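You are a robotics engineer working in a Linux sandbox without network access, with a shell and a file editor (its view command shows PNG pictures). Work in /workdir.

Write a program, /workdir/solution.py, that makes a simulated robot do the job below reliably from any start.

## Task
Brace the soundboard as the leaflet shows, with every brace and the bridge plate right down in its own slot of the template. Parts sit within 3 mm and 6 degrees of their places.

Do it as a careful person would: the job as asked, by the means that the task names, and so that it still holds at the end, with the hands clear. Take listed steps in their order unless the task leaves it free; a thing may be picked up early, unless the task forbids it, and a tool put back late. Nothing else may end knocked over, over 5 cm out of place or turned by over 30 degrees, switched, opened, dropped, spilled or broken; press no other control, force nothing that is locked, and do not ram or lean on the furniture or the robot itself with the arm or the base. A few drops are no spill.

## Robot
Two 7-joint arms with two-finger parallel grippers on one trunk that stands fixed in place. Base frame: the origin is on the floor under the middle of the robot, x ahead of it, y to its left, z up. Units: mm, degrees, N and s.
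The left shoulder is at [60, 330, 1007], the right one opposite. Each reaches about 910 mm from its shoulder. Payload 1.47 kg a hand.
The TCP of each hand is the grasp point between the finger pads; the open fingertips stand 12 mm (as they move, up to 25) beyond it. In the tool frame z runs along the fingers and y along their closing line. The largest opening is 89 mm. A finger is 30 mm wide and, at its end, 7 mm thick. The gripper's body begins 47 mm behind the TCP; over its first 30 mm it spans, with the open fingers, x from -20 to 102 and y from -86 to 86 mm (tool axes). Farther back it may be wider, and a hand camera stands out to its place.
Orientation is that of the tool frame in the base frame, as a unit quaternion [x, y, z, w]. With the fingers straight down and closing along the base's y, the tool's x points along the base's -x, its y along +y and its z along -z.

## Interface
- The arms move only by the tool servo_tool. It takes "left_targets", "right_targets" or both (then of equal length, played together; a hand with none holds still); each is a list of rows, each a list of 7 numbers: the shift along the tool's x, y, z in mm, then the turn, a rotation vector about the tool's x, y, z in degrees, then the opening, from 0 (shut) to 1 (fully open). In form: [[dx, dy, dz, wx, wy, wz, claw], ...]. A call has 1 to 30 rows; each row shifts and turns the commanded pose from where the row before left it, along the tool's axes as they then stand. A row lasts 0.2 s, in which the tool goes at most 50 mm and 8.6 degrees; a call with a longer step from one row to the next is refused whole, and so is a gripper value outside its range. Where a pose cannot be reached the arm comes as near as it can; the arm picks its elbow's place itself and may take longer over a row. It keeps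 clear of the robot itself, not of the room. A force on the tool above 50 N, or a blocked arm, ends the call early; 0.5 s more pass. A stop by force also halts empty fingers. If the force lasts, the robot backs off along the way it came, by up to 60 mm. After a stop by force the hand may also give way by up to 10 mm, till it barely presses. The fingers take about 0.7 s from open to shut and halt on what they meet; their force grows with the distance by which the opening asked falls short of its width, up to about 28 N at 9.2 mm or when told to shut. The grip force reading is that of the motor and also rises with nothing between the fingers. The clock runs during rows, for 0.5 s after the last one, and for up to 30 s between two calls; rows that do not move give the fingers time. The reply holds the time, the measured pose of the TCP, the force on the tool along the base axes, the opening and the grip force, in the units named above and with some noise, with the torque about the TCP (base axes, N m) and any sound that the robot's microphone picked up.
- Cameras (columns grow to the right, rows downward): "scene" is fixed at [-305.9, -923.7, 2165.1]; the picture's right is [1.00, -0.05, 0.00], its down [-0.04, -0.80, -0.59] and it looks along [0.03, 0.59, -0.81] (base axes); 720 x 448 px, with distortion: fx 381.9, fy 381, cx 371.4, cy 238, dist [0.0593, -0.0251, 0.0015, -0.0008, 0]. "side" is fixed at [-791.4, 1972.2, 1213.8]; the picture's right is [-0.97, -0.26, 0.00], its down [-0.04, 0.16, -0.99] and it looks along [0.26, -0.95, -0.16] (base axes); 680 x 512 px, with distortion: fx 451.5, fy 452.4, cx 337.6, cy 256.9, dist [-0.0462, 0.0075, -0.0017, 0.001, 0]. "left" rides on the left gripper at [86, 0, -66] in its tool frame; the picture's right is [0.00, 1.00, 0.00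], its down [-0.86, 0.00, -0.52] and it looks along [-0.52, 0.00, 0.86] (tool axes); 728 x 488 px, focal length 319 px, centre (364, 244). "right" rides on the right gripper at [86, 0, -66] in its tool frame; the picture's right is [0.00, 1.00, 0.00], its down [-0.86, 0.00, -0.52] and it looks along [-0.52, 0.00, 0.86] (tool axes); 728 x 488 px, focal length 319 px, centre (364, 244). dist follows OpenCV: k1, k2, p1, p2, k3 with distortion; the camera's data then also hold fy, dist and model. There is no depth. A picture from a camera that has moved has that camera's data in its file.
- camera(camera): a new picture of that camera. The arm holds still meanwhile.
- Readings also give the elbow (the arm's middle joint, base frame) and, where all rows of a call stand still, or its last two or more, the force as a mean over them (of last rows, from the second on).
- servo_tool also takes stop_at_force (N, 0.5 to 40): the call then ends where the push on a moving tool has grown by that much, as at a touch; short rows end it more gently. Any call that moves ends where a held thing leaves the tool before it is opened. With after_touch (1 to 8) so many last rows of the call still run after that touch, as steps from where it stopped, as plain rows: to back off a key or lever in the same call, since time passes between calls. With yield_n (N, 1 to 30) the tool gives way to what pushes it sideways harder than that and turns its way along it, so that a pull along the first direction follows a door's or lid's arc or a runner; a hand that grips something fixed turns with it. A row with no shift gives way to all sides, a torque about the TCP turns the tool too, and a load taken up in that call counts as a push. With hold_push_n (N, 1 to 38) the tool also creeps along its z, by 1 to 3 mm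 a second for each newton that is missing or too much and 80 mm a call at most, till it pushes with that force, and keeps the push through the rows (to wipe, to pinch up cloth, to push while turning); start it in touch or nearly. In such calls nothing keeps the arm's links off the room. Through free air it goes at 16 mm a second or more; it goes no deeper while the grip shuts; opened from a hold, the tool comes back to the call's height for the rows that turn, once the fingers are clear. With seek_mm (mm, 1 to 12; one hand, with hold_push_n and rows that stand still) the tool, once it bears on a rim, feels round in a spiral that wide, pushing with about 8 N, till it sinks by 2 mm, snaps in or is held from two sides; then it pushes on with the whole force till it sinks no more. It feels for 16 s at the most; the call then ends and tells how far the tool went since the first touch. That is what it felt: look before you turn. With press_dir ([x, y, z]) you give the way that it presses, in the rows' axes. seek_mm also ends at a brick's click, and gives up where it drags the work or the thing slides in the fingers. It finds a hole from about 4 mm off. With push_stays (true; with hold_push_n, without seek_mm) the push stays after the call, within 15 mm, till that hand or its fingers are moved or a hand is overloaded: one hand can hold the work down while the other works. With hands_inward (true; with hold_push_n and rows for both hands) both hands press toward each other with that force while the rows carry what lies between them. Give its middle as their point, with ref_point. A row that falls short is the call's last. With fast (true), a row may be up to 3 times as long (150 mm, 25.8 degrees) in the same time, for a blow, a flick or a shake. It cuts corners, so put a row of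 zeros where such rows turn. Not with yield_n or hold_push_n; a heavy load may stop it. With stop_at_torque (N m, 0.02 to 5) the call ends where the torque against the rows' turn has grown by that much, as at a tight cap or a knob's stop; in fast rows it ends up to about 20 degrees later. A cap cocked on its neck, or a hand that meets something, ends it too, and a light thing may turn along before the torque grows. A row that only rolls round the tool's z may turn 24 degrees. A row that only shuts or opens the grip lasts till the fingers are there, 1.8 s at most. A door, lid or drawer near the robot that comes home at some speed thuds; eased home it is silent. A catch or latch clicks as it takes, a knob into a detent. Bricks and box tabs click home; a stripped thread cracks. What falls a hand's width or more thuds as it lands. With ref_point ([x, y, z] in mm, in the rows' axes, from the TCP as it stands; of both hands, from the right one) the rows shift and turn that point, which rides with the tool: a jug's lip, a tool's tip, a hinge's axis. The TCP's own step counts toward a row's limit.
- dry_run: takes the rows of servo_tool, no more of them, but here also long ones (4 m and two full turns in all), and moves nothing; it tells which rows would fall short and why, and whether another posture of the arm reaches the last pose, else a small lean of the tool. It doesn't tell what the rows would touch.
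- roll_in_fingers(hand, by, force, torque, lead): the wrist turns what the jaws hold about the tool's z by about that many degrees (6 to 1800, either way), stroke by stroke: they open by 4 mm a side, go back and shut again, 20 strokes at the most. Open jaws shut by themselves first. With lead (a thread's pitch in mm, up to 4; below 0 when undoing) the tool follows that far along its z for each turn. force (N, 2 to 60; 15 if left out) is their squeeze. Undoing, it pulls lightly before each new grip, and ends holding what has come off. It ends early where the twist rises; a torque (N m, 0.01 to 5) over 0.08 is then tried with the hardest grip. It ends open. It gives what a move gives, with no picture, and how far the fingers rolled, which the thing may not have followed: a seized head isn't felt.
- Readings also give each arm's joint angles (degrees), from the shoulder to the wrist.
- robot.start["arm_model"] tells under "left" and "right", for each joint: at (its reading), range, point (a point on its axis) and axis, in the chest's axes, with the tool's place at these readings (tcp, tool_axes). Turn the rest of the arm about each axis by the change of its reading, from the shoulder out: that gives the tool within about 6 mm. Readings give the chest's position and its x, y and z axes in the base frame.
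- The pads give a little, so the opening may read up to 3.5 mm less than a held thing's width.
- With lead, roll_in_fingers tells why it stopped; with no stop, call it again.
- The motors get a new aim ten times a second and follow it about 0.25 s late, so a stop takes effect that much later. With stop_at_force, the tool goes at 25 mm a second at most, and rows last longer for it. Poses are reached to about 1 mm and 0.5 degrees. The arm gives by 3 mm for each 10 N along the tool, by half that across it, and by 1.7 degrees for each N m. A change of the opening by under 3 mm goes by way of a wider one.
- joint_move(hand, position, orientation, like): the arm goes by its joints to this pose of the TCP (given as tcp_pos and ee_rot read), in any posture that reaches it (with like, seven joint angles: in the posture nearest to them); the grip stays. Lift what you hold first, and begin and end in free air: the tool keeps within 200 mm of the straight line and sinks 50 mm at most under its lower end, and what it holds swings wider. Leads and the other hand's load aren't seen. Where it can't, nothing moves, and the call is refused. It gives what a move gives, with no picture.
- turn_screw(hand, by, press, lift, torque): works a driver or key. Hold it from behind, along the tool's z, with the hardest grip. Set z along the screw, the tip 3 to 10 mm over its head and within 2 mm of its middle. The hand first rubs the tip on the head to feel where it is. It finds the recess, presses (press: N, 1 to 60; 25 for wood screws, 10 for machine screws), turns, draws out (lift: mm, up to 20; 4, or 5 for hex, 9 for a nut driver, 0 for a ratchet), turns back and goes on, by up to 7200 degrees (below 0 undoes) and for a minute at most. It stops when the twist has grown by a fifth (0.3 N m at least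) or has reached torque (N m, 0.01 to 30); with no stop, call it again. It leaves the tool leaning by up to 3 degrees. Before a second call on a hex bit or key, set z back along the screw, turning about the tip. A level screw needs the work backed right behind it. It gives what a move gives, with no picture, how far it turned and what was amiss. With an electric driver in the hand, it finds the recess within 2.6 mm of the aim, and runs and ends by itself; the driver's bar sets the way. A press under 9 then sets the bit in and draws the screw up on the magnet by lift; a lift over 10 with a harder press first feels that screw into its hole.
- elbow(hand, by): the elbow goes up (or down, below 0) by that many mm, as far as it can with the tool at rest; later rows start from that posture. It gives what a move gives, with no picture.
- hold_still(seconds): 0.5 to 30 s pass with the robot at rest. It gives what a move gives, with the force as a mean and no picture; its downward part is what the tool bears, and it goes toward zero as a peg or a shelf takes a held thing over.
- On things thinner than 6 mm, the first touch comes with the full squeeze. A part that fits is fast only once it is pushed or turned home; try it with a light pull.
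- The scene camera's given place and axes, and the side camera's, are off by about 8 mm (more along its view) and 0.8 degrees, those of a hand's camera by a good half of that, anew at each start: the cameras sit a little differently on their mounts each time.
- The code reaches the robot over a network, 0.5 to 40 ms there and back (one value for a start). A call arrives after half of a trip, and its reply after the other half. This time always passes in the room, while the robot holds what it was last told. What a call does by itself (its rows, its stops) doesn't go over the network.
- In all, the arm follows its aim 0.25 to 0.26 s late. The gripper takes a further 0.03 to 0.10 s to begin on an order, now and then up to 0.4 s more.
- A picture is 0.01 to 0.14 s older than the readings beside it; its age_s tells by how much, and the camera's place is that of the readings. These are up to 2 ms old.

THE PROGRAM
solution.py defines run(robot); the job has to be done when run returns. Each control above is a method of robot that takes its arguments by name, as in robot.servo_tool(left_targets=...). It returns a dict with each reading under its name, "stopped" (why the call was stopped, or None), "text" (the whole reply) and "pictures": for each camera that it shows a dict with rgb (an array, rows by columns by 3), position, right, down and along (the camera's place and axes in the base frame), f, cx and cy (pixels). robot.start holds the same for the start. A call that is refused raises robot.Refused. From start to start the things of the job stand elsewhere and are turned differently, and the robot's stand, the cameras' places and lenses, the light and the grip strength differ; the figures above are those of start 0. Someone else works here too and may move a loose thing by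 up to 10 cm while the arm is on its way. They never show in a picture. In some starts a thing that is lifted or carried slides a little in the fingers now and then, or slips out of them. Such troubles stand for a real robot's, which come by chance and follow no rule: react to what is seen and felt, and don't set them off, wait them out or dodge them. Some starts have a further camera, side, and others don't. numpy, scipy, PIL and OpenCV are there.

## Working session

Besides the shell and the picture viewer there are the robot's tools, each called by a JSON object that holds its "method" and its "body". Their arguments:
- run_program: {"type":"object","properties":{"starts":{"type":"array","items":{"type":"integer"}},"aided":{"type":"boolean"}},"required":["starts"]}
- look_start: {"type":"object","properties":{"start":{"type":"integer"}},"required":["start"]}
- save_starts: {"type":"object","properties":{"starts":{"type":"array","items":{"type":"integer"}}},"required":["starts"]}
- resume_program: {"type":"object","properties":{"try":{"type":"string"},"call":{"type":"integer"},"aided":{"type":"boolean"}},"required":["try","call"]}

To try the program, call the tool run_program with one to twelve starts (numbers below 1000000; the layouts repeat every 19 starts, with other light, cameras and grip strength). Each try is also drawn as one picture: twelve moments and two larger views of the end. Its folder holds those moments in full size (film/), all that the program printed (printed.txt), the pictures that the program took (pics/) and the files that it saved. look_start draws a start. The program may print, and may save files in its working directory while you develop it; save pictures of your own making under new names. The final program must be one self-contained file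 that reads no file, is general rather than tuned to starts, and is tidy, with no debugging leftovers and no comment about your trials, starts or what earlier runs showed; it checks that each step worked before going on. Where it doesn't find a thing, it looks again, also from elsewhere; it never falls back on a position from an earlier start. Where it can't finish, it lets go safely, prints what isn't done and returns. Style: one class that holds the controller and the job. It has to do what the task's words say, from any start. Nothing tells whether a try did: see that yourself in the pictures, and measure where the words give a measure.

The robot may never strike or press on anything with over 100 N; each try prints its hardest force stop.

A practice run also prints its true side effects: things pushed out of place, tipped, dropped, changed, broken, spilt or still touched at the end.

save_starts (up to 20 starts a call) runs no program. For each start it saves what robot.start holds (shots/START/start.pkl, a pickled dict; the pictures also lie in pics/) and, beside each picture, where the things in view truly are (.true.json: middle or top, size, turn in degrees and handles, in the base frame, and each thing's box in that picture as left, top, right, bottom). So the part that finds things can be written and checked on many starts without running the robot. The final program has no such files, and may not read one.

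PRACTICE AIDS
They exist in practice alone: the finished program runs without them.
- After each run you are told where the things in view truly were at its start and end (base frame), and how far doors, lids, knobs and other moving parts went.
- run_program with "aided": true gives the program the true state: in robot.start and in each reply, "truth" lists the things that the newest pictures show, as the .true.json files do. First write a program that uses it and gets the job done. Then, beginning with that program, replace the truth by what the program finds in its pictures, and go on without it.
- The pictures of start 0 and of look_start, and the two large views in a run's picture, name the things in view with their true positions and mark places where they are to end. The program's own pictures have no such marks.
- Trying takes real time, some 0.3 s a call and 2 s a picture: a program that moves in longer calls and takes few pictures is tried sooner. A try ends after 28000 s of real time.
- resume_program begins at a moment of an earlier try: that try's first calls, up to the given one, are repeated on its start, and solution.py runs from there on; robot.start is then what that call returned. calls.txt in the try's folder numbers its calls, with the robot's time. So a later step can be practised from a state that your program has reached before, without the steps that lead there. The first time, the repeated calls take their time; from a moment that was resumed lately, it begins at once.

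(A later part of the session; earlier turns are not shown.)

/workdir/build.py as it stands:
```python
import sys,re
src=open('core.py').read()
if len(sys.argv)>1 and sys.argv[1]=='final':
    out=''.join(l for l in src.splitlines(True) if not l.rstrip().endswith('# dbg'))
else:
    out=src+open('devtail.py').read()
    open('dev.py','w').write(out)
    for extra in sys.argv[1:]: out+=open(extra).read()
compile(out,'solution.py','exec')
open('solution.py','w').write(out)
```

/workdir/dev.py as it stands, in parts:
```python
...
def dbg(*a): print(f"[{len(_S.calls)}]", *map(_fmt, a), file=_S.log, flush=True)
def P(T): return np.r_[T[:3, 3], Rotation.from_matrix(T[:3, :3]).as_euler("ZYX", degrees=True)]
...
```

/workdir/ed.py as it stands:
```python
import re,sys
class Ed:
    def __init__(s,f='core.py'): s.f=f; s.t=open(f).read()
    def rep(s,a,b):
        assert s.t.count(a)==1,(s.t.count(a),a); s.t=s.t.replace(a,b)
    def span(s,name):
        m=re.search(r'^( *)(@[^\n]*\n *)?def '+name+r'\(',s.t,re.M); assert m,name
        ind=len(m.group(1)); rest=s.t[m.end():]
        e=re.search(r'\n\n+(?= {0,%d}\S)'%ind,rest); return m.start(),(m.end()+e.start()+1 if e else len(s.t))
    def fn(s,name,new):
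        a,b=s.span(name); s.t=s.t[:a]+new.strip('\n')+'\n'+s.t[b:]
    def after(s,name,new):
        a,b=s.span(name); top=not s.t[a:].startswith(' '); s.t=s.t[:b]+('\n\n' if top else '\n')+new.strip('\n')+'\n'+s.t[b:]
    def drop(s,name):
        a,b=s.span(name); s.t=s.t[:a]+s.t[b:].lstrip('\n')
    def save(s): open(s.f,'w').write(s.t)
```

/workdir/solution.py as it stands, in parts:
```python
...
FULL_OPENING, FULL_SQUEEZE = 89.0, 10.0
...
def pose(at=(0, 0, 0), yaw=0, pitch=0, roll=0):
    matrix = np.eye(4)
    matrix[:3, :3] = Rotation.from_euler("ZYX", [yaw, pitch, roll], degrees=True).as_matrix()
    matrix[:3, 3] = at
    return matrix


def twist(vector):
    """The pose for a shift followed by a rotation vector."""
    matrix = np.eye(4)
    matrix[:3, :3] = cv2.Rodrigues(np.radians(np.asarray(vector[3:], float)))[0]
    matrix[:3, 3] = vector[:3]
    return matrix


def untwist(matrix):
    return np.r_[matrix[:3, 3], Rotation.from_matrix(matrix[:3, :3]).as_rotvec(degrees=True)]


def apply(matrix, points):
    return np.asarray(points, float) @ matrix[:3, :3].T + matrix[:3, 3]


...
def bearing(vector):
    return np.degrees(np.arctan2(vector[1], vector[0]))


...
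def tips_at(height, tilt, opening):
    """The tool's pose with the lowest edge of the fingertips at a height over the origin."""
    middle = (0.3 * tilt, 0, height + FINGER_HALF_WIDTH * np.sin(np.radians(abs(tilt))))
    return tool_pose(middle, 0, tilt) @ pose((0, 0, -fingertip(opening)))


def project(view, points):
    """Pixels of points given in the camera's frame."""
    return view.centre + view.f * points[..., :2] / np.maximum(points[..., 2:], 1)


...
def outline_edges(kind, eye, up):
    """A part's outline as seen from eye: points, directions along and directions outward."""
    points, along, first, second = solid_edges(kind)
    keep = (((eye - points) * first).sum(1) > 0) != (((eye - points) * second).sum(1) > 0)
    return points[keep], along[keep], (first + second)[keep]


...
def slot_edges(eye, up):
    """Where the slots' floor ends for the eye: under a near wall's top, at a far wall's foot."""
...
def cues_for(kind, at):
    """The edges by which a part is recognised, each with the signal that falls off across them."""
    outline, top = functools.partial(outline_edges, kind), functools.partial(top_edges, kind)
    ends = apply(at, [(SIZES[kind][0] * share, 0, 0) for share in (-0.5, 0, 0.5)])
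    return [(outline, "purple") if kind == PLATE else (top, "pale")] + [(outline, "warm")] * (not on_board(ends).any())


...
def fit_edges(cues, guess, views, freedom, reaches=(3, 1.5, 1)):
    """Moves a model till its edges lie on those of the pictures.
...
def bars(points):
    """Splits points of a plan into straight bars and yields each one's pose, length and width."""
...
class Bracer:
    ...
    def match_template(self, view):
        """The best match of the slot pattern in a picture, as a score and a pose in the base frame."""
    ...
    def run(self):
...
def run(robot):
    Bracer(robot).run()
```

```bash
cd /workdir; python3 - <<'E'
from ed import Ed
e=Ed()
e.rep('''            lean = untwist(inv(start) @ pose(yaw=-swing) @ target if level else target @ pose(yaw=swing) @ inv(start))[3:]
''','''            unswung = inv(start) @ pose(yaw=-swing) @ target if level else target @ pose(yaw=swing) @ inv(start)
            lean = untwist(unswung)[3:]
''')
e.rep('''                leaning = twist(np.r_[0, 0, 0, share * lean])
                there = pose(yaw=share * swing) @ start @ leaning if level else leaning @ start @ pose(yaw=-share * swing)
''','''                leaning, swinging = twist(np.r_[0, 0, 0, share * lean]), pose(yaw=share * swing)
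                there = swinging @ start @ leaning if level else leaning @ start @ inv(swinging)
''')
e.rep('''        self.readings.update(self.robot.servo_tool(**{hand + "_targets": [[0, 0, 0, 0, 0, 0, opening / FULL_OPENING]] * 2}))
''','''        row = [0, 0, 0, 0, 0, 0, opening / FULL_OPENING]
        self.readings.update(self.robot.servo_tool(**{hand + "_targets": [row, row]}))
''')
e.rep('''        for side in (-1, 1):
            for sections in ([(half, tip), (half + 8, tip), (half + 15, tip - 18), (half + 16, tip - 45), (half, tip - 45)],
                             [(half + 22, tip - 38), (half - 1, tip - 38), (8, -50), (62, -50)]):
                corners = [(x, side * y, z) for y, z in sections for x in (-16, 16)]
                pixels = project(view, apply(inv(self.mount[hand]), corners))
                cv2.fillConvexPoly(clear, cv2.convexHull(pixels.astype(np.int32)), 0)
''','''        finger = [(half, tip), (half + 8, tip), (half + 15, tip - 18), (half + 16, tip - 45), (half, tip - 45)]
        linkage = [(half + 22, tip - 38), (half - 1, tip - 38), (8, -50), (62, -50)]
        for side, section in itertools.product((-1, 1), (finger, linkage)):
            corners = [(x, side * y, z) for y, z in section for x in (-16, 16)]
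            pixels = project(view, apply(inv(self.mount[hand]), corners))
            cv2.fillConvexPoly(clear, cv2.convexHull(pixels.astype(np.int32)), 0)
''')
e.rep('''        return fit_edges(cues_for(kind, at), at, views, np.r_[reach * ~vertical, 3 * vertical], (reach, reach / 2, 1.5, 1))
''','''        freedom = np.r_[reach * ~vertical, 3 * vertical]
        return fit_edges(cues_for(kind, at), at, views, freedom, (reach, reach / 2, 1.5, 1))
''')
e.rep('''"""For each height and place of a plan, how well the views agree on a part's colour that no known part explains."""''',
'''"""For each height and place of a plan, how well the views show a part's colour that no known part explains."""''')
e.rep('''        return (fit.support > (0.65 if flat else 0.8) and fit.count > 30 and abs(ends[:, 0].mean()) < 4
                and np.abs(ends[:, 1]).max() < 2 and -3.5 < ends[:, 2].min() and ends[:, 2].max() < (4.2 if flat else 1.8))
''','''        shown = fit.support > (0.65 if flat else 0.8) and fit.count > 30
        centred = abs(ends[:, 0].mean()) < 4 and np.abs(ends[:, 1]).max() < 2
        return shown and centred and -3.5 < ends[:, 2].min() and ends[:, 2].max() < (4.2 if flat else 1.8)
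''')
e.rep('''            tool = frame @ edge @ pose(roll=-roll) @ inv(edge) @ pose((offset, 0, 0), heading) @ tips_at(lowest, tilt, across)
''','''            place = frame @ edge @ pose(roll=-roll) @ inv(edge) @ pose((offset, 0, 0), heading)
''')
e.rep('''            yield tool, across, tall - lowest, cost + abs(slant - roll) + abs(roll) / 3
''','''            yield place @ tips_at(lowest, tilt, across), across, tall - lowest, cost + abs(slant - roll) + abs(roll) / 3
''')
e.rep('''                    jobs.append(Record(part=part, hand=hand, grip=grip, width=width, depth=depth, goal=goal, cost=total))
''','''                    jobs.append(Record(part=part, hand=hand, grip=grip, width=width, depth=depth, goal=goal,
                                       cost=total))
''')
e.rep('def outline_edges(kind, eye, up):','def outline_edges(kind, eye, _up):')
e.rep('def slot_edges(eye, up):','def slot_edges(eye, _up):')
e.rep('''"""The best match of the slot pattern in a picture, as a score and a pose in the base frame."""''','''"""The pose in the base frame at which the slot pattern matches a picture best."""''')
e.rep('''        best = (0, None)
''','''        best, found = 0, None
''')
e.rep('''                if score > best[0]:
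                    best = (score, pose((xs[u + 100], ys[v + 120], height), yaw))
        return best
''','''                if score > best:
                    best, found = score, pose((xs[u + 100], ys[v + 120], height), yaw)
        return found
''')
e.rep('score, guess = self.match_template(view)','guess = self.match_template(view)')
e.rep('dbg("template", view.hand, score, P','dbg("template", view.hand, P')
e.rep('''yields each one's pose, length and width."""''','''yields each one's middle, yaw and length."""''')
e.rep('''        length = run[-1] - run[0] + 1
        yield centre + axes[0] * (run[0] + run[-1]) / 2, bearing(axes[0]), length, member.sum() / length
''','''        yield centre + axes[0] * (run[0] + run[-1]) / 2, bearing(axes[0]), run[-1] - run[0] + 1
''')
e.rep('for centre, yaw, length, width in bars(points):','for centre, yaw, length in bars(points):')
e.rep('dbg("bar?", centre, yaw, length, width)','dbg("bar?", centre, yaw, length)')
e.rep('centre, yaw, length, width, P(fit.pose)','centre, yaw, length, P(fit.pose)')
e.save()
E
python3 build.py final;  awk 'length>120 {print FILENAME": "FNR": "length}' solution.py; grep -n "dbg" solution.py; python3 -c "import solution"; sleep 500; cat b0.txt b1.txt | wc -l;  cat b0.txt b1.txt | grep -v " ok "
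```

```text
89
cases/009_start11_559 none MISS 3s
cases/009_start11_608 none MISS 7s
cases/012_start1001_126 none  41s
cases/012_start1001_151 none  51s
cases/012_start1001_177 none  41s
cases/012_start1001_138 none  39s
cases/012_start1001_164 none  29s
cases/012_start1001_190 none  42s
```

```bash
cd /workdir; pgrep -af bench.py; cat b0.txt b1.txt | wc -l;  cat b0.txt b1.txt | grep -v " ok "; grep -c dbg solution.py; wc -l solution.py; ls -t runs | head -3
```

```text
158
cases/009_start11_559 none MISS 3s
cases/009_start11_608 none MISS 7s
cases/012_start1001_126 none  41s
cases/012_start1001_151 none  51s
cases/012_start1001_177 none  41s
cases/017_start1016_185 none  36s
cases/017_start1019_346 none  27s
cases/017_start1019_370 none  34s
cases/017_start1019_395 none  26s
cases/012_start1001_138 none  39s
cases/012_start1001_164 none  29s
cases/012_start1001_190 none  42s
cases/017_start1016_173 none  36s
cases/017_start1019_334 none MISS 28s
cases/017_start1019_358 none  28s
cases/017_start1019_383 none  33s
0
1351 solution.py
024_start1035
024_start1030
024_start1031
```

{"method": "run_program", "body": {"starts": [2000,2001,2002,2003,2004,2005,2006,2007,2008,2009]}}

```text
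start 2000: the program ran to its end; ended at 635 s after 397 calls; force stops 0; side effects: none; picture: runs/025_start2000/film.png
truly, at the start (base frame, mm): notched brace middle [652.0, 219.0, 748.0], turned -176.0 degrees; bridging brace middle [710.0, -368.0, 748.0], turned 0.0 degrees; wide brace middle [598.0, 286.0, 748.0], turned -177.0 degrees; long tone bar middle [657.0, 357.0, 748.0], turned -8.0 degrees; short tone bar middle [596.0, 464.0, 748.0], turned 37.0 degrees; finger brace middle [505.0, -427.0, 748.0], turned -9.0 degrees; stub brace middle [631.0, -435.0, 748.0], turned -4.0 degrees; stub brace middle [776.0, -434.0, 748.0], turned -39.0 degrees; finger brace middle [493.0, -491.0, 748.0], turned -29.0 degrees; stub brace middle [576.0, -499.0, 748.0], turned -14.0 degrees; stub brace middle [784.0, -485.0, 748.0], turned 13.0 degrees; bridge plate middle [701.0, -576.0, 755.0], turned -111.0 degrees; plate rest middle [701.0, -576.0, 747.0], turned -111.0 degrees
truly, at the end (base frame, mm): notched brace middle [644.0, -54.0, 769.0], turned -45.0 degrees; bridging brace middle [696.0, -53.0, 769.0], turned -135.0 degrees; wide brace middle [670.0, -243.0, 769.0], turned -180.0 degrees; long tone bar middle [663.0, 68.0, 769.0], turned -21.0 degrees; short tone bar middle [713.0, 99.0, 769.0], turned -21.0 degrees; finger brace middle [760.0, -58.0, 769.0], turned 155.0 degrees; stub brace middle [544.0, -7.0, 769.0], turned 25.0 degrees; finger brace middle [580.0, -59.0, 769.0], turned 25.0 degrees; stub brace middle [796.0, -8.0, 769.0], turned -25.0 degrees; stub brace middle [606.0, -199.0, 769.0], turned 90.0 degrees; bridge plate middle [670.0, -17.0, 762.0], turned -90.0 degrees; plate rest middle [701.0, -575.0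, 747.0], turned -111.0 degrees
All the parts are down in their slots.

start 2001: the program ran to its end; ended at 629 s after 388 calls; force stops 0; side effects: none; picture: runs/025_start2001/film.png
truly, at the start (base frame, mm): notched brace middle [639.0, 271.0, 748.0], turned 4.0 degrees; bridging brace middle [680.0, -311.0, 748.0], turned -2.0 degrees; wide brace middle [603.0, 329.0, 748.0], turned 1.0 degrees; long tone bar middle [707.0, 399.0, 748.0], turned -175.0 degrees; short tone bar middle [685.0, 488.0, 748.0], turned 39.0 degrees; finger brace middle [524.0, -368.0, 748.0], turned -47.0 degrees; stub brace middle [594.0, -364.0, 748.0], turned 4.0 degrees; stub brace middle [750.0, -352.0, 748.0], turned -10.0 degrees; finger brace middle [503.0, -473.0, 748.0], turned -164.0 degrees; stub brace middle [622.0, -445.0, 748.0], turned 11.0 degrees; stub brace middle [793.0, -396.0, 748.0], turned 11.0 degrees; bridge plate middle [766.0, -510.0, 755.0], turned -76.0 degrees; plate rest middle [766.0, -510.0, 747.0], turned -76.0 degrees
truly, at the end (base frame, mm): notched brace middle [644.0, -4.0, 769.0], turned -45.0 degrees; bridging brace middle [696.0, -4.0, 769.0], turned -135.0 degrees; wide brace middle [670.0, -193.0, 769.0], turned 0.0 degrees; long tone bar middle [662.0, 118.0, 769.0], turned 159.0 degrees; short tone bar middle [713.0, 149.0, 769.0], turned -21.0 degrees; finger brace middle [761.0, -9.0, 769.0], turned -25.0 degrees; stub brace middle [796.0, 42.0, 769.0], turned -25.0 degrees; stub brace middle [734.0, -149.0, 769.0], turned 90.0 degrees; finger brace middle [579.0, -9.0, 769.0], turned -155.0 degrees; stub brace middle [544.0, 42.0, 769.0], turned 24.0 degrees; stub brace middle [606.0, -149.0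, 769.0], turned 90.0 degrees; bridge plate middle [670.0, 33.0, 762.0], turned -90.0 degrees; plate rest middle [766.0, -510.0, 747.0], turned -76.0 degrees
All the parts are down in their slots.

start 2002: the program ran to its end; ended at 610 s after 384 calls; force stops 0; side effects: none; picture: runs/025_start2002/film.png
truly, at the start (base frame, mm): notched brace middle [604.0, 386.0, 748.0], turned -1.0 degrees; bridging brace middle [632.0, -213.0, 748.0], turned 1.0 degrees; wide brace middle [562.0, 440.0, 748.0], turned -2.0 degrees; long tone bar middle [626.0, 494.0, 748.0], turned 12.0 degrees; short tone bar middle [504.0, 591.0, 748.0], turned -16.0 degrees; finger brace middle [543.0, -339.0, 748.0], turned 4.0 degrees; stub brace middle [487.0, -276.0, 748.0], turned 26.0 degrees; stub brace middle [682.0, -290.0, 748.0], turned 11.0 degrees; finger brace middle [468.0, -366.0, 748.0], turned 71.0 degrees; stub brace middle [577.0, -282.0, 748.0], turned -23.0 degrees; stub brace middle [766.0, -343.0, 748.0], turned -73.0 degrees; bridge plate middle [586.0, -415.0, 755.0], turned -96.0 degrees
truly, at the end (base frame, mm): notched brace middle [594.0, 96.0, 769.0], turned -45.0 degrees; bridging brace middle [646.0, 96.0, 769.0], turned -135.0 degrees; wide brace middle [620.0, -93.0, 769.0], turned 0.0 degrees; long tone bar middle [613.0, 217.0, 769.0], turned -21.0 degrees; short tone bar middle [664.0, 249.0, 769.0], turned -21.0 degrees; finger brace middle [530.0, 92.0, 769.0], turned 25.0 degrees; stub brace middle [495.0, 142.0, 769.0], turned 26.0 degrees; stub brace middle [684.0, -49.0, 769.0], turned 90.0 degrees; finger brace middle [710.0, 91.0, 769.0], turned 155.0 degrees; stub brace middle [746.0, 143.0, 769.0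], turned -24.0 degrees; stub brace middle [556.0, -49.0, 769.0], turned -90.0 degrees; bridge plate middle [620.0, 133.0, 762.0], turned -90.0 degrees; plate rest middle [586.0, -415.0, 747.0], turned -96.0 degrees; clamp bar middle [770.0, -740.0, 748.0], turned -90.0 degrees; clamp bar middle [770.0, -795.0, 748.0], turned -90.0 degrees
All the parts are down in their slots.

start 2003: the program ran to its end; ended at 767 s after 456 calls; force stops 0; side effects: none; picture: runs/025_start2003/film.png
truly, at the start (base frame, mm): notched brace middle [542.0, 175.0, 748.0], turned -4.0 degrees; bridging brace middle [656.0, -403.0, 748.0], turned -1.0 degrees; wide brace middle [495.0, 217.0, 748.0], turned 0.0 degrees; long tone bar middle [474.0, 256.0, 748.0], turned 2.0 degrees; short tone bar middle [550.0, 387.0, 748.0], turned 117.0 degrees; finger brace middle [509.0, -440.0, 748.0], turned -2.0 degrees; stub brace middle [525.0, -473.0, 748.0], turned 8.0 degrees; stub brace middle [635.0, -471.0, 748.0], turned 11.0 degrees; finger brace middle [406.0, -496.0, 748.0], turned 25.0 degrees; stub brace middle [434.0, -414.0, 748.0], turned -3.0 degrees; stub brace middle [650.0, -526.0, 748.0], turned -32.0 degrees; bridge plate middle [490.0, -575.0, 755.0], turned -88.0 degrees
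truly, at the end (base frame, mm): notched brace middle [544.0, -103.0, 769.0], turned -45.0 degrees; bridging brace middle [597.0, -104.0, 769.0], turned -135.0 degrees; wide brace middle [570.0, -293.0, 769.0], turned 0.0 degrees; long tone bar middle [563.0, 17.0, 769.0], turned -22.0 degrees; short tone bar middle [613.0, 49.0, 769.0], turned 159.0 degrees; finger brace middle [661.0, -108.0, 769.0], turned -25.0 degrees; stub brace middle [634.0, -249.0, 769.0], turned 90.0 degrees; stub brace middle [444.0, -57.0, 769.0], turned 25.0 degrees; finger brace middle [479.0, -109.0, 769.0], turned 25.0 degrees; stub brace middle [506.0, -249.0, 769.0], turned -90.0 degrees; bridge plate middle [570.0, -67.0, 762.0], turned -90.0 degrees; plate rest middle [490.0, -575.0, 747.0], turned -88.0 degrees
All the parts are down in their slots.

start 2004: the program ran to its end; ended at 657 s after 401 calls; force stops 0; side effects: none; picture: runs/025_start2004/film.png
truly, at the start (base frame, mm): notched brace middle [674.0, 331.0, 748.0], turned 5.0 degrees; bridging brace middle [730.0, -253.0, 748.0], turned 0.0 degrees; wide brace middle [569.0, 397.0, 748.0], turned -1.0 degrees; long tone bar middle [670.0, 433.0, 748.0], turned 180.0 degrees; short tone bar middle [614.0, 510.0, 748.0], turned -147.0 degrees; finger brace middle [503.0, -314.0, 748.0], turned 15.0 degrees; stub brace middle [629.0, -285.0, 748.0], turned 11.0 degrees; stub brace middle [734.0, -310.0, 748.0], turned 15.0 degrees; finger brace middle [525.0, -409.0, 748.0], turned 121.0 degrees; stub brace middle [598.0, -378.0, 748.0], turned 21.0 degrees; stub brace middle [696.0, -379.0, 748.0], turned -5.0 degrees; bridge plate middle [677.0, -458.0, 755.0], turned -63.0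 degrees
truly, at the end (base frame, mm): notched brace middle [643.0, 46.0, 769.0], turned -45.0 degrees; bridging brace middle [696.0, 46.0, 769.0], turned -135.0 degrees; wide brace middle [670.0, -144.0, 769.0], turned 0.0 degrees; long tone bar middle [663.0, 168.0, 769.0], turned 159.0 degrees; short tone bar middle [714.0, 199.0, 769.0], turned 159.0 degrees; finger brace middle [579.0, 42.0, 769.0], turned 25.0 degrees; stub brace middle [606.0, -99.0, 769.0], turned 90.0 degrees; stub brace middle [734.0, -99.0, 769.0], turned 90.0 degrees; finger brace middle [760.0, 42.0, 769.0], turned 155.0 degrees; stub brace middle [544.0, 93.0, 769.0], turned 25.0 degrees; stub brace middle [796.0, 93.0, 769.0], turned -25.0 degrees; bridge plate middle [669.0, 83.0, 762.0], turned -90.0 degrees; plate rest middle [677.0, -458.0, 747.0], turned -63.0 degrees
All the parts are down in their slots.

start 2005: the program ran to its end; ended at 610 s after 399 calls; force stops 0; side effects: none; picture: runs/025_start2005/film.png
truly, at the start (base frame, mm): notched brace middle [731.0, 264.0, 748.0], turned -2.0 degrees; bridging brace middle [637.0, -377.0, 748.0], turned 3.0 degrees; wide brace middle [597.0, 349.0, 748.0], turned 175.0 degrees; long tone bar middle [573.0, 211.0, 748.0], turned 1.0 degrees; short tone bar middle [587.0, 480.0, 748.0], turned -43.0 degrees; finger brace middle [509.0, -419.0, 748.0], turned 8.0 degrees; stub brace middle [604.0, -422.0, 748.0], turned 8.0 degrees; stub brace middle [786.0, -430.0, 748.0], turned 5.0 degrees; finger brace middle [496.0, -455.0, 748.0], turned 9.0 degrees; stub brace middle [635.0, -457.0, 748.0], turned 7.0 degrees; stub brace middle [704.0, -475.0, 748.0], turned 1.0 degrees; bridge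 plate middle [610.0, -526.0, 755.0], turned -94.0 degrees; plate rest middle [610.0, -526.0, 747.0], turned -94.0 degrees
truly, at the end (base frame, mm): notched brace middle [644.0, -53.0, 769.0], turned -45.0 degrees; bridging brace middle [696.0, -53.0, 769.0], turned -135.0 degrees; wide brace middle [670.0, -243.0, 769.0], turned -180.0 degrees; long tone bar middle [663.0, 68.0, 769.0], turned -21.0 degrees; short tone bar middle [714.0, 99.0, 769.0], turned -21.0 degrees; finger brace middle [580.0, -59.0, 769.0], turned 25.0 degrees; stub brace middle [545.0, -8.0, 769.0], turned 25.0 degrees; stub brace middle [606.0, -199.0, 769.0], turned 91.0 degrees; finger brace middle [761.0, -58.0, 769.0], turned -25.0 degrees; stub brace middle [734.0, -199.0, 769.0], turned 90.0 degrees; stub brace middle [795.0, -7.0, 769.0], turned -25.0 degrees; bridge plate middle [670.0, -17.0, 762.0], turned -90.0 degrees; plate rest middle [610.0, -526.0, 747.0], turned -94.0 degrees
All the parts are down in their slots.

start 2006: the program ran to its end; ended at 591 s after 379 calls; force stops 0; side effects: none; picture: runs/025_start2006/film.png
truly, at the start (base frame, mm): notched brace middle [657.0, 292.0, 748.0], turned 0.0 degrees; bridging brace middle [691.0, -331.0, 748.0], turned -2.0 degrees; wide brace middle [600.0, 326.0, 748.0], turned 3.0 degrees; long tone bar middle [550.0, 497.0, 748.0], turned -150.0 degrees; short tone bar middle [606.0, 384.0, 748.0], turned 171.0 degrees; finger brace middle [518.0, -372.0, 748.0], turned 5.0 degrees; stub brace middle [616.0, -376.0, 748.0], turned -6.0 degrees; stub brace middle [755.0, -368.0, 748.0], turned 13.0 degrees; finger brace middle [513.0, -409.0, 748.0], turned -7.0 degrees; stub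 brace middle [604.0, -405.0, 748.0], turned 4.0 degrees; stub brace middle [811.0, -417.0, 748.0], turned 16.0 degrees; bridge plate middle [636.0, -490.0, 755.0], turned -68.0 degrees
truly, at the end (base frame, mm): notched brace middle [644.0, -3.0, 769.0], turned -45.0 degrees; bridging brace middle [696.0, -3.0, 769.0], turned -135.0 degrees; wide brace middle [670.0, -193.0, 769.0], turned 0.0 degrees; long tone bar middle [663.0, 118.0, 769.0], turned 158.0 degrees; short tone bar middle [714.0, 149.0, 769.0], turned 159.0 degrees; finger brace middle [761.0, -8.0, 769.0], turned -25.0 degrees; stub brace middle [545.0, 42.0, 769.0], turned 25.0 degrees; stub brace middle [734.0, -149.0, 769.0], turned 90.0 degrees; finger brace middle [579.0, -9.0, 769.0], turned 25.0 degrees; stub brace middle [796.0, 43.0, 769.0], turned -25.0 degrees; stub brace middle [606.0, -149.0, 769.0], turned 90.0 degrees; bridge plate middle [670.0, 33.0, 762.0], turned -90.0 degrees; plate rest middle [636.0, -490.0, 747.0], turned -68.0 degrees
All the parts are down in their slots.

start 2007: the program ran to its end; ended at 545 s after 357 calls; force stops 0; side effects: none; picture: runs/025_start2007/film.png
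truly, at the start (base frame, mm): notched brace middle [743.0, 167.0, 748.0], turned 1.0 degrees; bridging brace middle [657.0, -402.0, 748.0], turned 0.0 degrees; wide brace middle [590.0, 217.0, 748.0], turned -1.0 degrees; long tone bar middle [720.0, 274.0, 748.0], turned 3.0 degrees; short tone bar middle [590.0, 364.0, 748.0], turned 152.0 degrees; finger brace middle [516.0, -453.0, 748.0], turned -9.0 degrees; stub brace middle [617.0, -478.0, 748.0], turned 5.0 degrees; stub brace middle [831.0, -475.0, 748.0], turned 25.0 degrees; finger brace middle [595.0, -561.0, 748.0], turned 13.0 degrees; stub brace middle [694.0, -472.0, 748.0], turned 17.0 degrees; stub brace middle [764.0, -476.0, 748.0], turned -20.0 degrees; bridge plate middle [745.0, -588.0, 755.0], turned -102.0 degrees
truly, at the end (base frame, mm): notched brace middle [644.0, -104.0, 769.0], turned -45.0 degrees; bridging brace middle [697.0, -104.0, 769.0], turned -135.0 degrees; wide brace middle [670.0, -293.0, 769.0], turned 0.0 degrees; long tone bar middle [663.0, 18.0, 769.0], turned -21.0 degrees; short tone bar middle [714.0, 49.0, 769.0], turned 159.0 degrees; finger brace middle [761.0, -108.0, 769.0], turned -25.0 degrees; stub brace middle [734.0, -249.0, 769.0], turned 90.0 degrees; stub brace middle [606.0, -249.0, 769.0], turned 90.0 degrees; finger brace middle [580.0, -109.0, 769.0], turned 25.0 degrees; stub brace middle [544.0, -58.0, 769.0], turned 25.0 degrees; stub brace middle [795.0, -57.0, 769.0], turned -25.0 degrees; bridge plate middle [670.0, -67.0, 762.0], turned -90.0 degrees; plate rest middle [745.0, -588.0, 747.0], turned -102.0 degrees
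All the parts are down in their slots.

start 2008: the program ran to its end; ended at 650 s after 385 calls; force stops 0; side effects: none; picture: runs/025_start2008/film.png
truly, at the start (base frame, mm): notched brace middle [424.0, 217.0, 748.0], turned 1.0 degrees; bridging brace middle [467.0, -377.0, 748.0], turned 3.0 degrees; wide brace middle [445.0, 260.0, 748.0], turned -4.0 degrees; long tone bar middle [390.0, 471.0, 748.0], turned 17.0 degrees; short tone bar middle [494.0, 350.0, 748.0], turned 159.0 degrees; finger brace middle [286.0, -422.0, 748.0], turned 11.0 degrees; stub brace middle [367.0, -431.0, 748.0], turned 0.0 degrees; stub brace middle [545.0, -442.0, 748.0], turned 2.0 degrees; finger brace middle [296.0, -523.0, 748.0], turned 18.0 degrees; stub brace middle [440.0, -424.0, 748.0], turned -30.0 degrees; stub brace middle [450.0, -460.0, 748.0], turned 0.0 degrees; bridge plate middle [459.0, -537.0, 755.0], turned -52.0 degrees; plate rest middle [459.0, -537.0, 747.0], turned -52.0 degrees
truly, at the end (base frame, mm): notched brace middle [394.0, -54.0, 769.0], turned -45.0 degrees; bridging brace middle [446.0, -55.0, 769.0], turned -135.0 degrees; wide brace middle [421.0, -243.0, 769.0], turned 0.0 degrees; long tone bar middle [413.0, 67.0, 769.0], turned -22.0 degrees; short tone bar middle [464.0, 100.0, 769.0], turned 158.0 degrees; finger brace middle [329.0, -58.0, 769.0], turned 25.0 degrees; stub brace middle [356.0, -199.0, 769.0], turned 90.0 degrees; stub brace middle [295.0, -7.0, 769.0], turned 25.0 degrees; finger brace middle [510.0, -58.0, 769.0], turned -25.0 degrees; stub brace middle [546.0, -8.0, 769.0], turned -25.0 degrees; stub brace middle [484.0, -199.0, 769.0], turned 90.0 degrees; bridge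 plate middle [420.0, -17.0, 762.0], turned -90.0 degrees; plate rest middle [459.0, -537.0, 747.0], turned -52.0 degrees; clamp bar middle [570.0, -890.0, 748.0], turned -90.0 degrees; clamp bar middle [570.0, -945.0, 748.0], turned -90.0 degrees
All the parts are down in their slots.

start 2009: the program ran to its end; ended at 590 s after 376 calls; force stops 0; side effects: none; picture: runs/025_start2009/film.png
truly, at the start (base frame, mm): notched brace middle [683.0, 233.0, 748.0], turned 0.0 degrees; bridging brace middle [670.0, -377.0, 748.0], turned 2.0 degrees; wide brace middle [624.0, 319.0, 748.0], turned 8.0 degrees; long tone bar middle [548.0, 468.0, 748.0], turned -35.0 degrees; short tone bar middle [539.0, 371.0, 748.0], turned -179.0 degrees; finger brace middle [534.0, -407.0, 748.0], turned -1.0 degrees; stub brace middle [634.0, -431.0, 748.0], turned 5.0 degrees; stub brace middle [732.0, -425.0, 748.0], turned -17.0 degrees; finger brace middle [475.0, -488.0, 748.0], turned -86.0 degrees; stub brace middle [557.0, -464.0, 748.0], turned 6.0 degrees; stub brace middle [709.0, -472.0, 748.0], turned -25.0 degrees; bridge plate middle [609.0, -533.0, 755.0], turned -81.0 degrees; plate rest middle [609.0, -533.0, 747.0], turned -81.0 degrees
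truly, at the end (base frame, mm): notched brace middle [644.0, -54.0, 769.0], turned -45.0 degrees; bridging brace middle [697.0, -54.0, 769.0], turned -135.0 degrees; wide brace middle [670.0, -243.0, 769.0], turned 0.0 degrees; long tone bar middle [663.0, 67.0, 769.0], turned -22.0 degrees; short tone bar middle [714.0, 99.0, 769.0], turned 159.0 degrees; finger brace middle [761.0, -58.0, 769.0], turned -25.0 degrees; stub brace middle [606.0, -199.0, 769.0], turned 90.0 degrees; stub brace middle [734.0, -199.0, 769.0], turned -90.0 degrees; finger brace middle [580.0, -59.0, 769.0], turned -155.0 degrees; stub brace middle [544.0, -7.0, 769.0], turned 25.0 degrees; stub brace middle [796.0, -8.0, 769.0], turned -25.0 degrees; bridge plate middle [670.0, -17.0, 762.0], turned -90.0 degrees; plate rest middle [609.0, -533.0, 747.0], turned -81.0 degrees
All the parts are down in their slots.
```

```bash
cd /workdir; cat b0.txt b1.txt | wc -l;  cat b0.txt b1.txt | grep -v " ok " | sort | cut -c1-70; ls runs/025_start2000; ls runs/025_start2000/pics | tail -8; head -30 runs/025_start2003/calls.txt | cut -c1-200
```

```text
318
cases/009_start11_559 none MISS 3s
cases/009_start11_608 none MISS 7s
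cases/012_start1001_126 none  41s
cases/012_start1001_138 none  39s
cases/012_start1001_151 none  51s
cases/012_start1001_164 none  29s
cases/012_start1001_177 none  41s
cases/012_start1001_190 none  42s
cases/017_start1016_173 none  36s
cases/017_start1016_185 none  36s
cases/017_start1019_334 none MISS 28s
cases/017_start1019_346 none  27s
cases/017_start1019_358 none  28s
cases/017_start1019_370 none  34s
cases/017_start1019_383 none  33s
cases/017_start1019_395 none  26s
cases2/022_start1008_0323 WRONG 1.0 178 15s
cases2/022_start1008_0396 WRONG 0.5 180 4s
cases2/022_start1008_0419 WRONG 1.0 178 4s
cases2/022_start1008_0459 WRONG 0.5 179 4s
cases2/022_start1008_0476 WRONG 0.6 179 5s
cases2/022_start1014_0262 none MISS 8s
cases2/022_start1018_0302 WRONG 0.4 179 5s
cases2/024_start1035_0840 none  23s
calls.txt
film
film.png
pics
printed.txt
solution.py
430_left.json
430_left.png
433_left.json
433_left.png
438_right.json
438_right.png
441_right.json
441_right.png
1 8.5 s servo_tool
2 12.2 s servo_tool
3 13.3 s hold_still
4 13.3 s camera
5 16.2 s joint_move
6 16.9 s servo_tool
7 17.9 s hold_still
8 18.0 s camera
9 21.9 s servo_tool
10 22.9 s hold_still
11 23.0 s camera
12 24.6 s servo_tool
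13 25.6 s hold_still
14 25.6 s camera
15 28.9 s servo_tool
16 29.9 s hold_still
17 30.0 s camera
18 31.5 s servo_tool
19 32.5 s hold_still
20 32.6 s camera
21 35.7 s servo_tool
22 36.8 s hold_still
23 36.8 s camera
24 38.5 s servo_tool
25 39.5 s hold_still
26 39.5 s camera
27 44.8 s servo_tool
28 45.8 s hold_still
29 45.9 s camera
30 47.5 s servo_tool
```

View /workdir/runs/025_start2003/film.png

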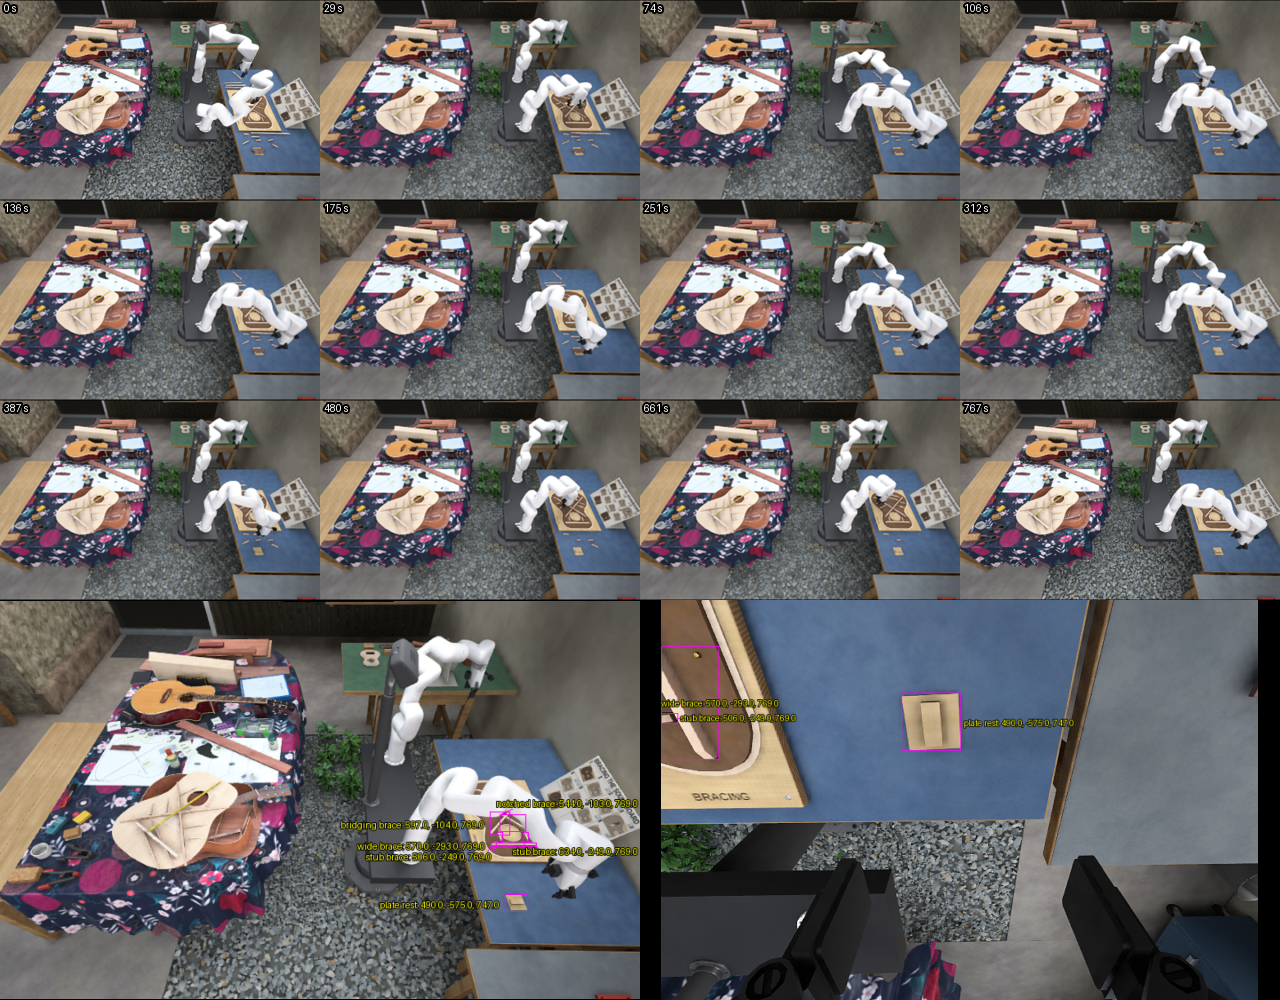

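```bash
cd /workdir; python3 - <<'E'
import glob,cv2,numpy as np
rows=[]
for s in (2000,2003):
    fs=sorted(glob.glob(f'runs/025_start{s}/pics/*.png'))[-4:]
    print(fs)
    ims=[cv2.putText(cv2.imread(f),f'{s} '+f.split('/')[-1],(5,20),0,0.7,(0,255,255),2) for f in (fs[0],fs[2])]
    rows.append(np.hstack(ims))
cv2.imwrite('v/end_check.png',np.vstack(rows))
E
for d in runs/025_*; do echo $d; grep -v "s servo_tool$\|s hold_still$\|s camera$\|s dry_run$\|s joint_move$" $d/calls.txt | cut -c1-140 | sed 's/^[0-9]* [0-9.]* s //' | sed 's/[0-9.]\+/N/g' | sort | uniq -c; done
```

```text
['runs/025_start2000/pics/430_left.png', 'runs/025_start2000/pics/433_left.png', 'runs/025_start2000/pics/438_right.png', 'runs/025_start2000/pics/441_right.png']
['runs/025_start2003/pics/493_right.png', 'runs/025_start2003/pics/496_right.png', 'runs/025_start2003/pics/500_right.png', 'runs/025_start2003/pics/503_right.png']
runs/025_start2000
runs/025_start2001
runs/025_start2002
runs/025_start2003
runs/025_start2004
runs/025_start2005
runs/025_start2006
runs/025_start2007
runs/025_start2008
runs/025_start2009
```

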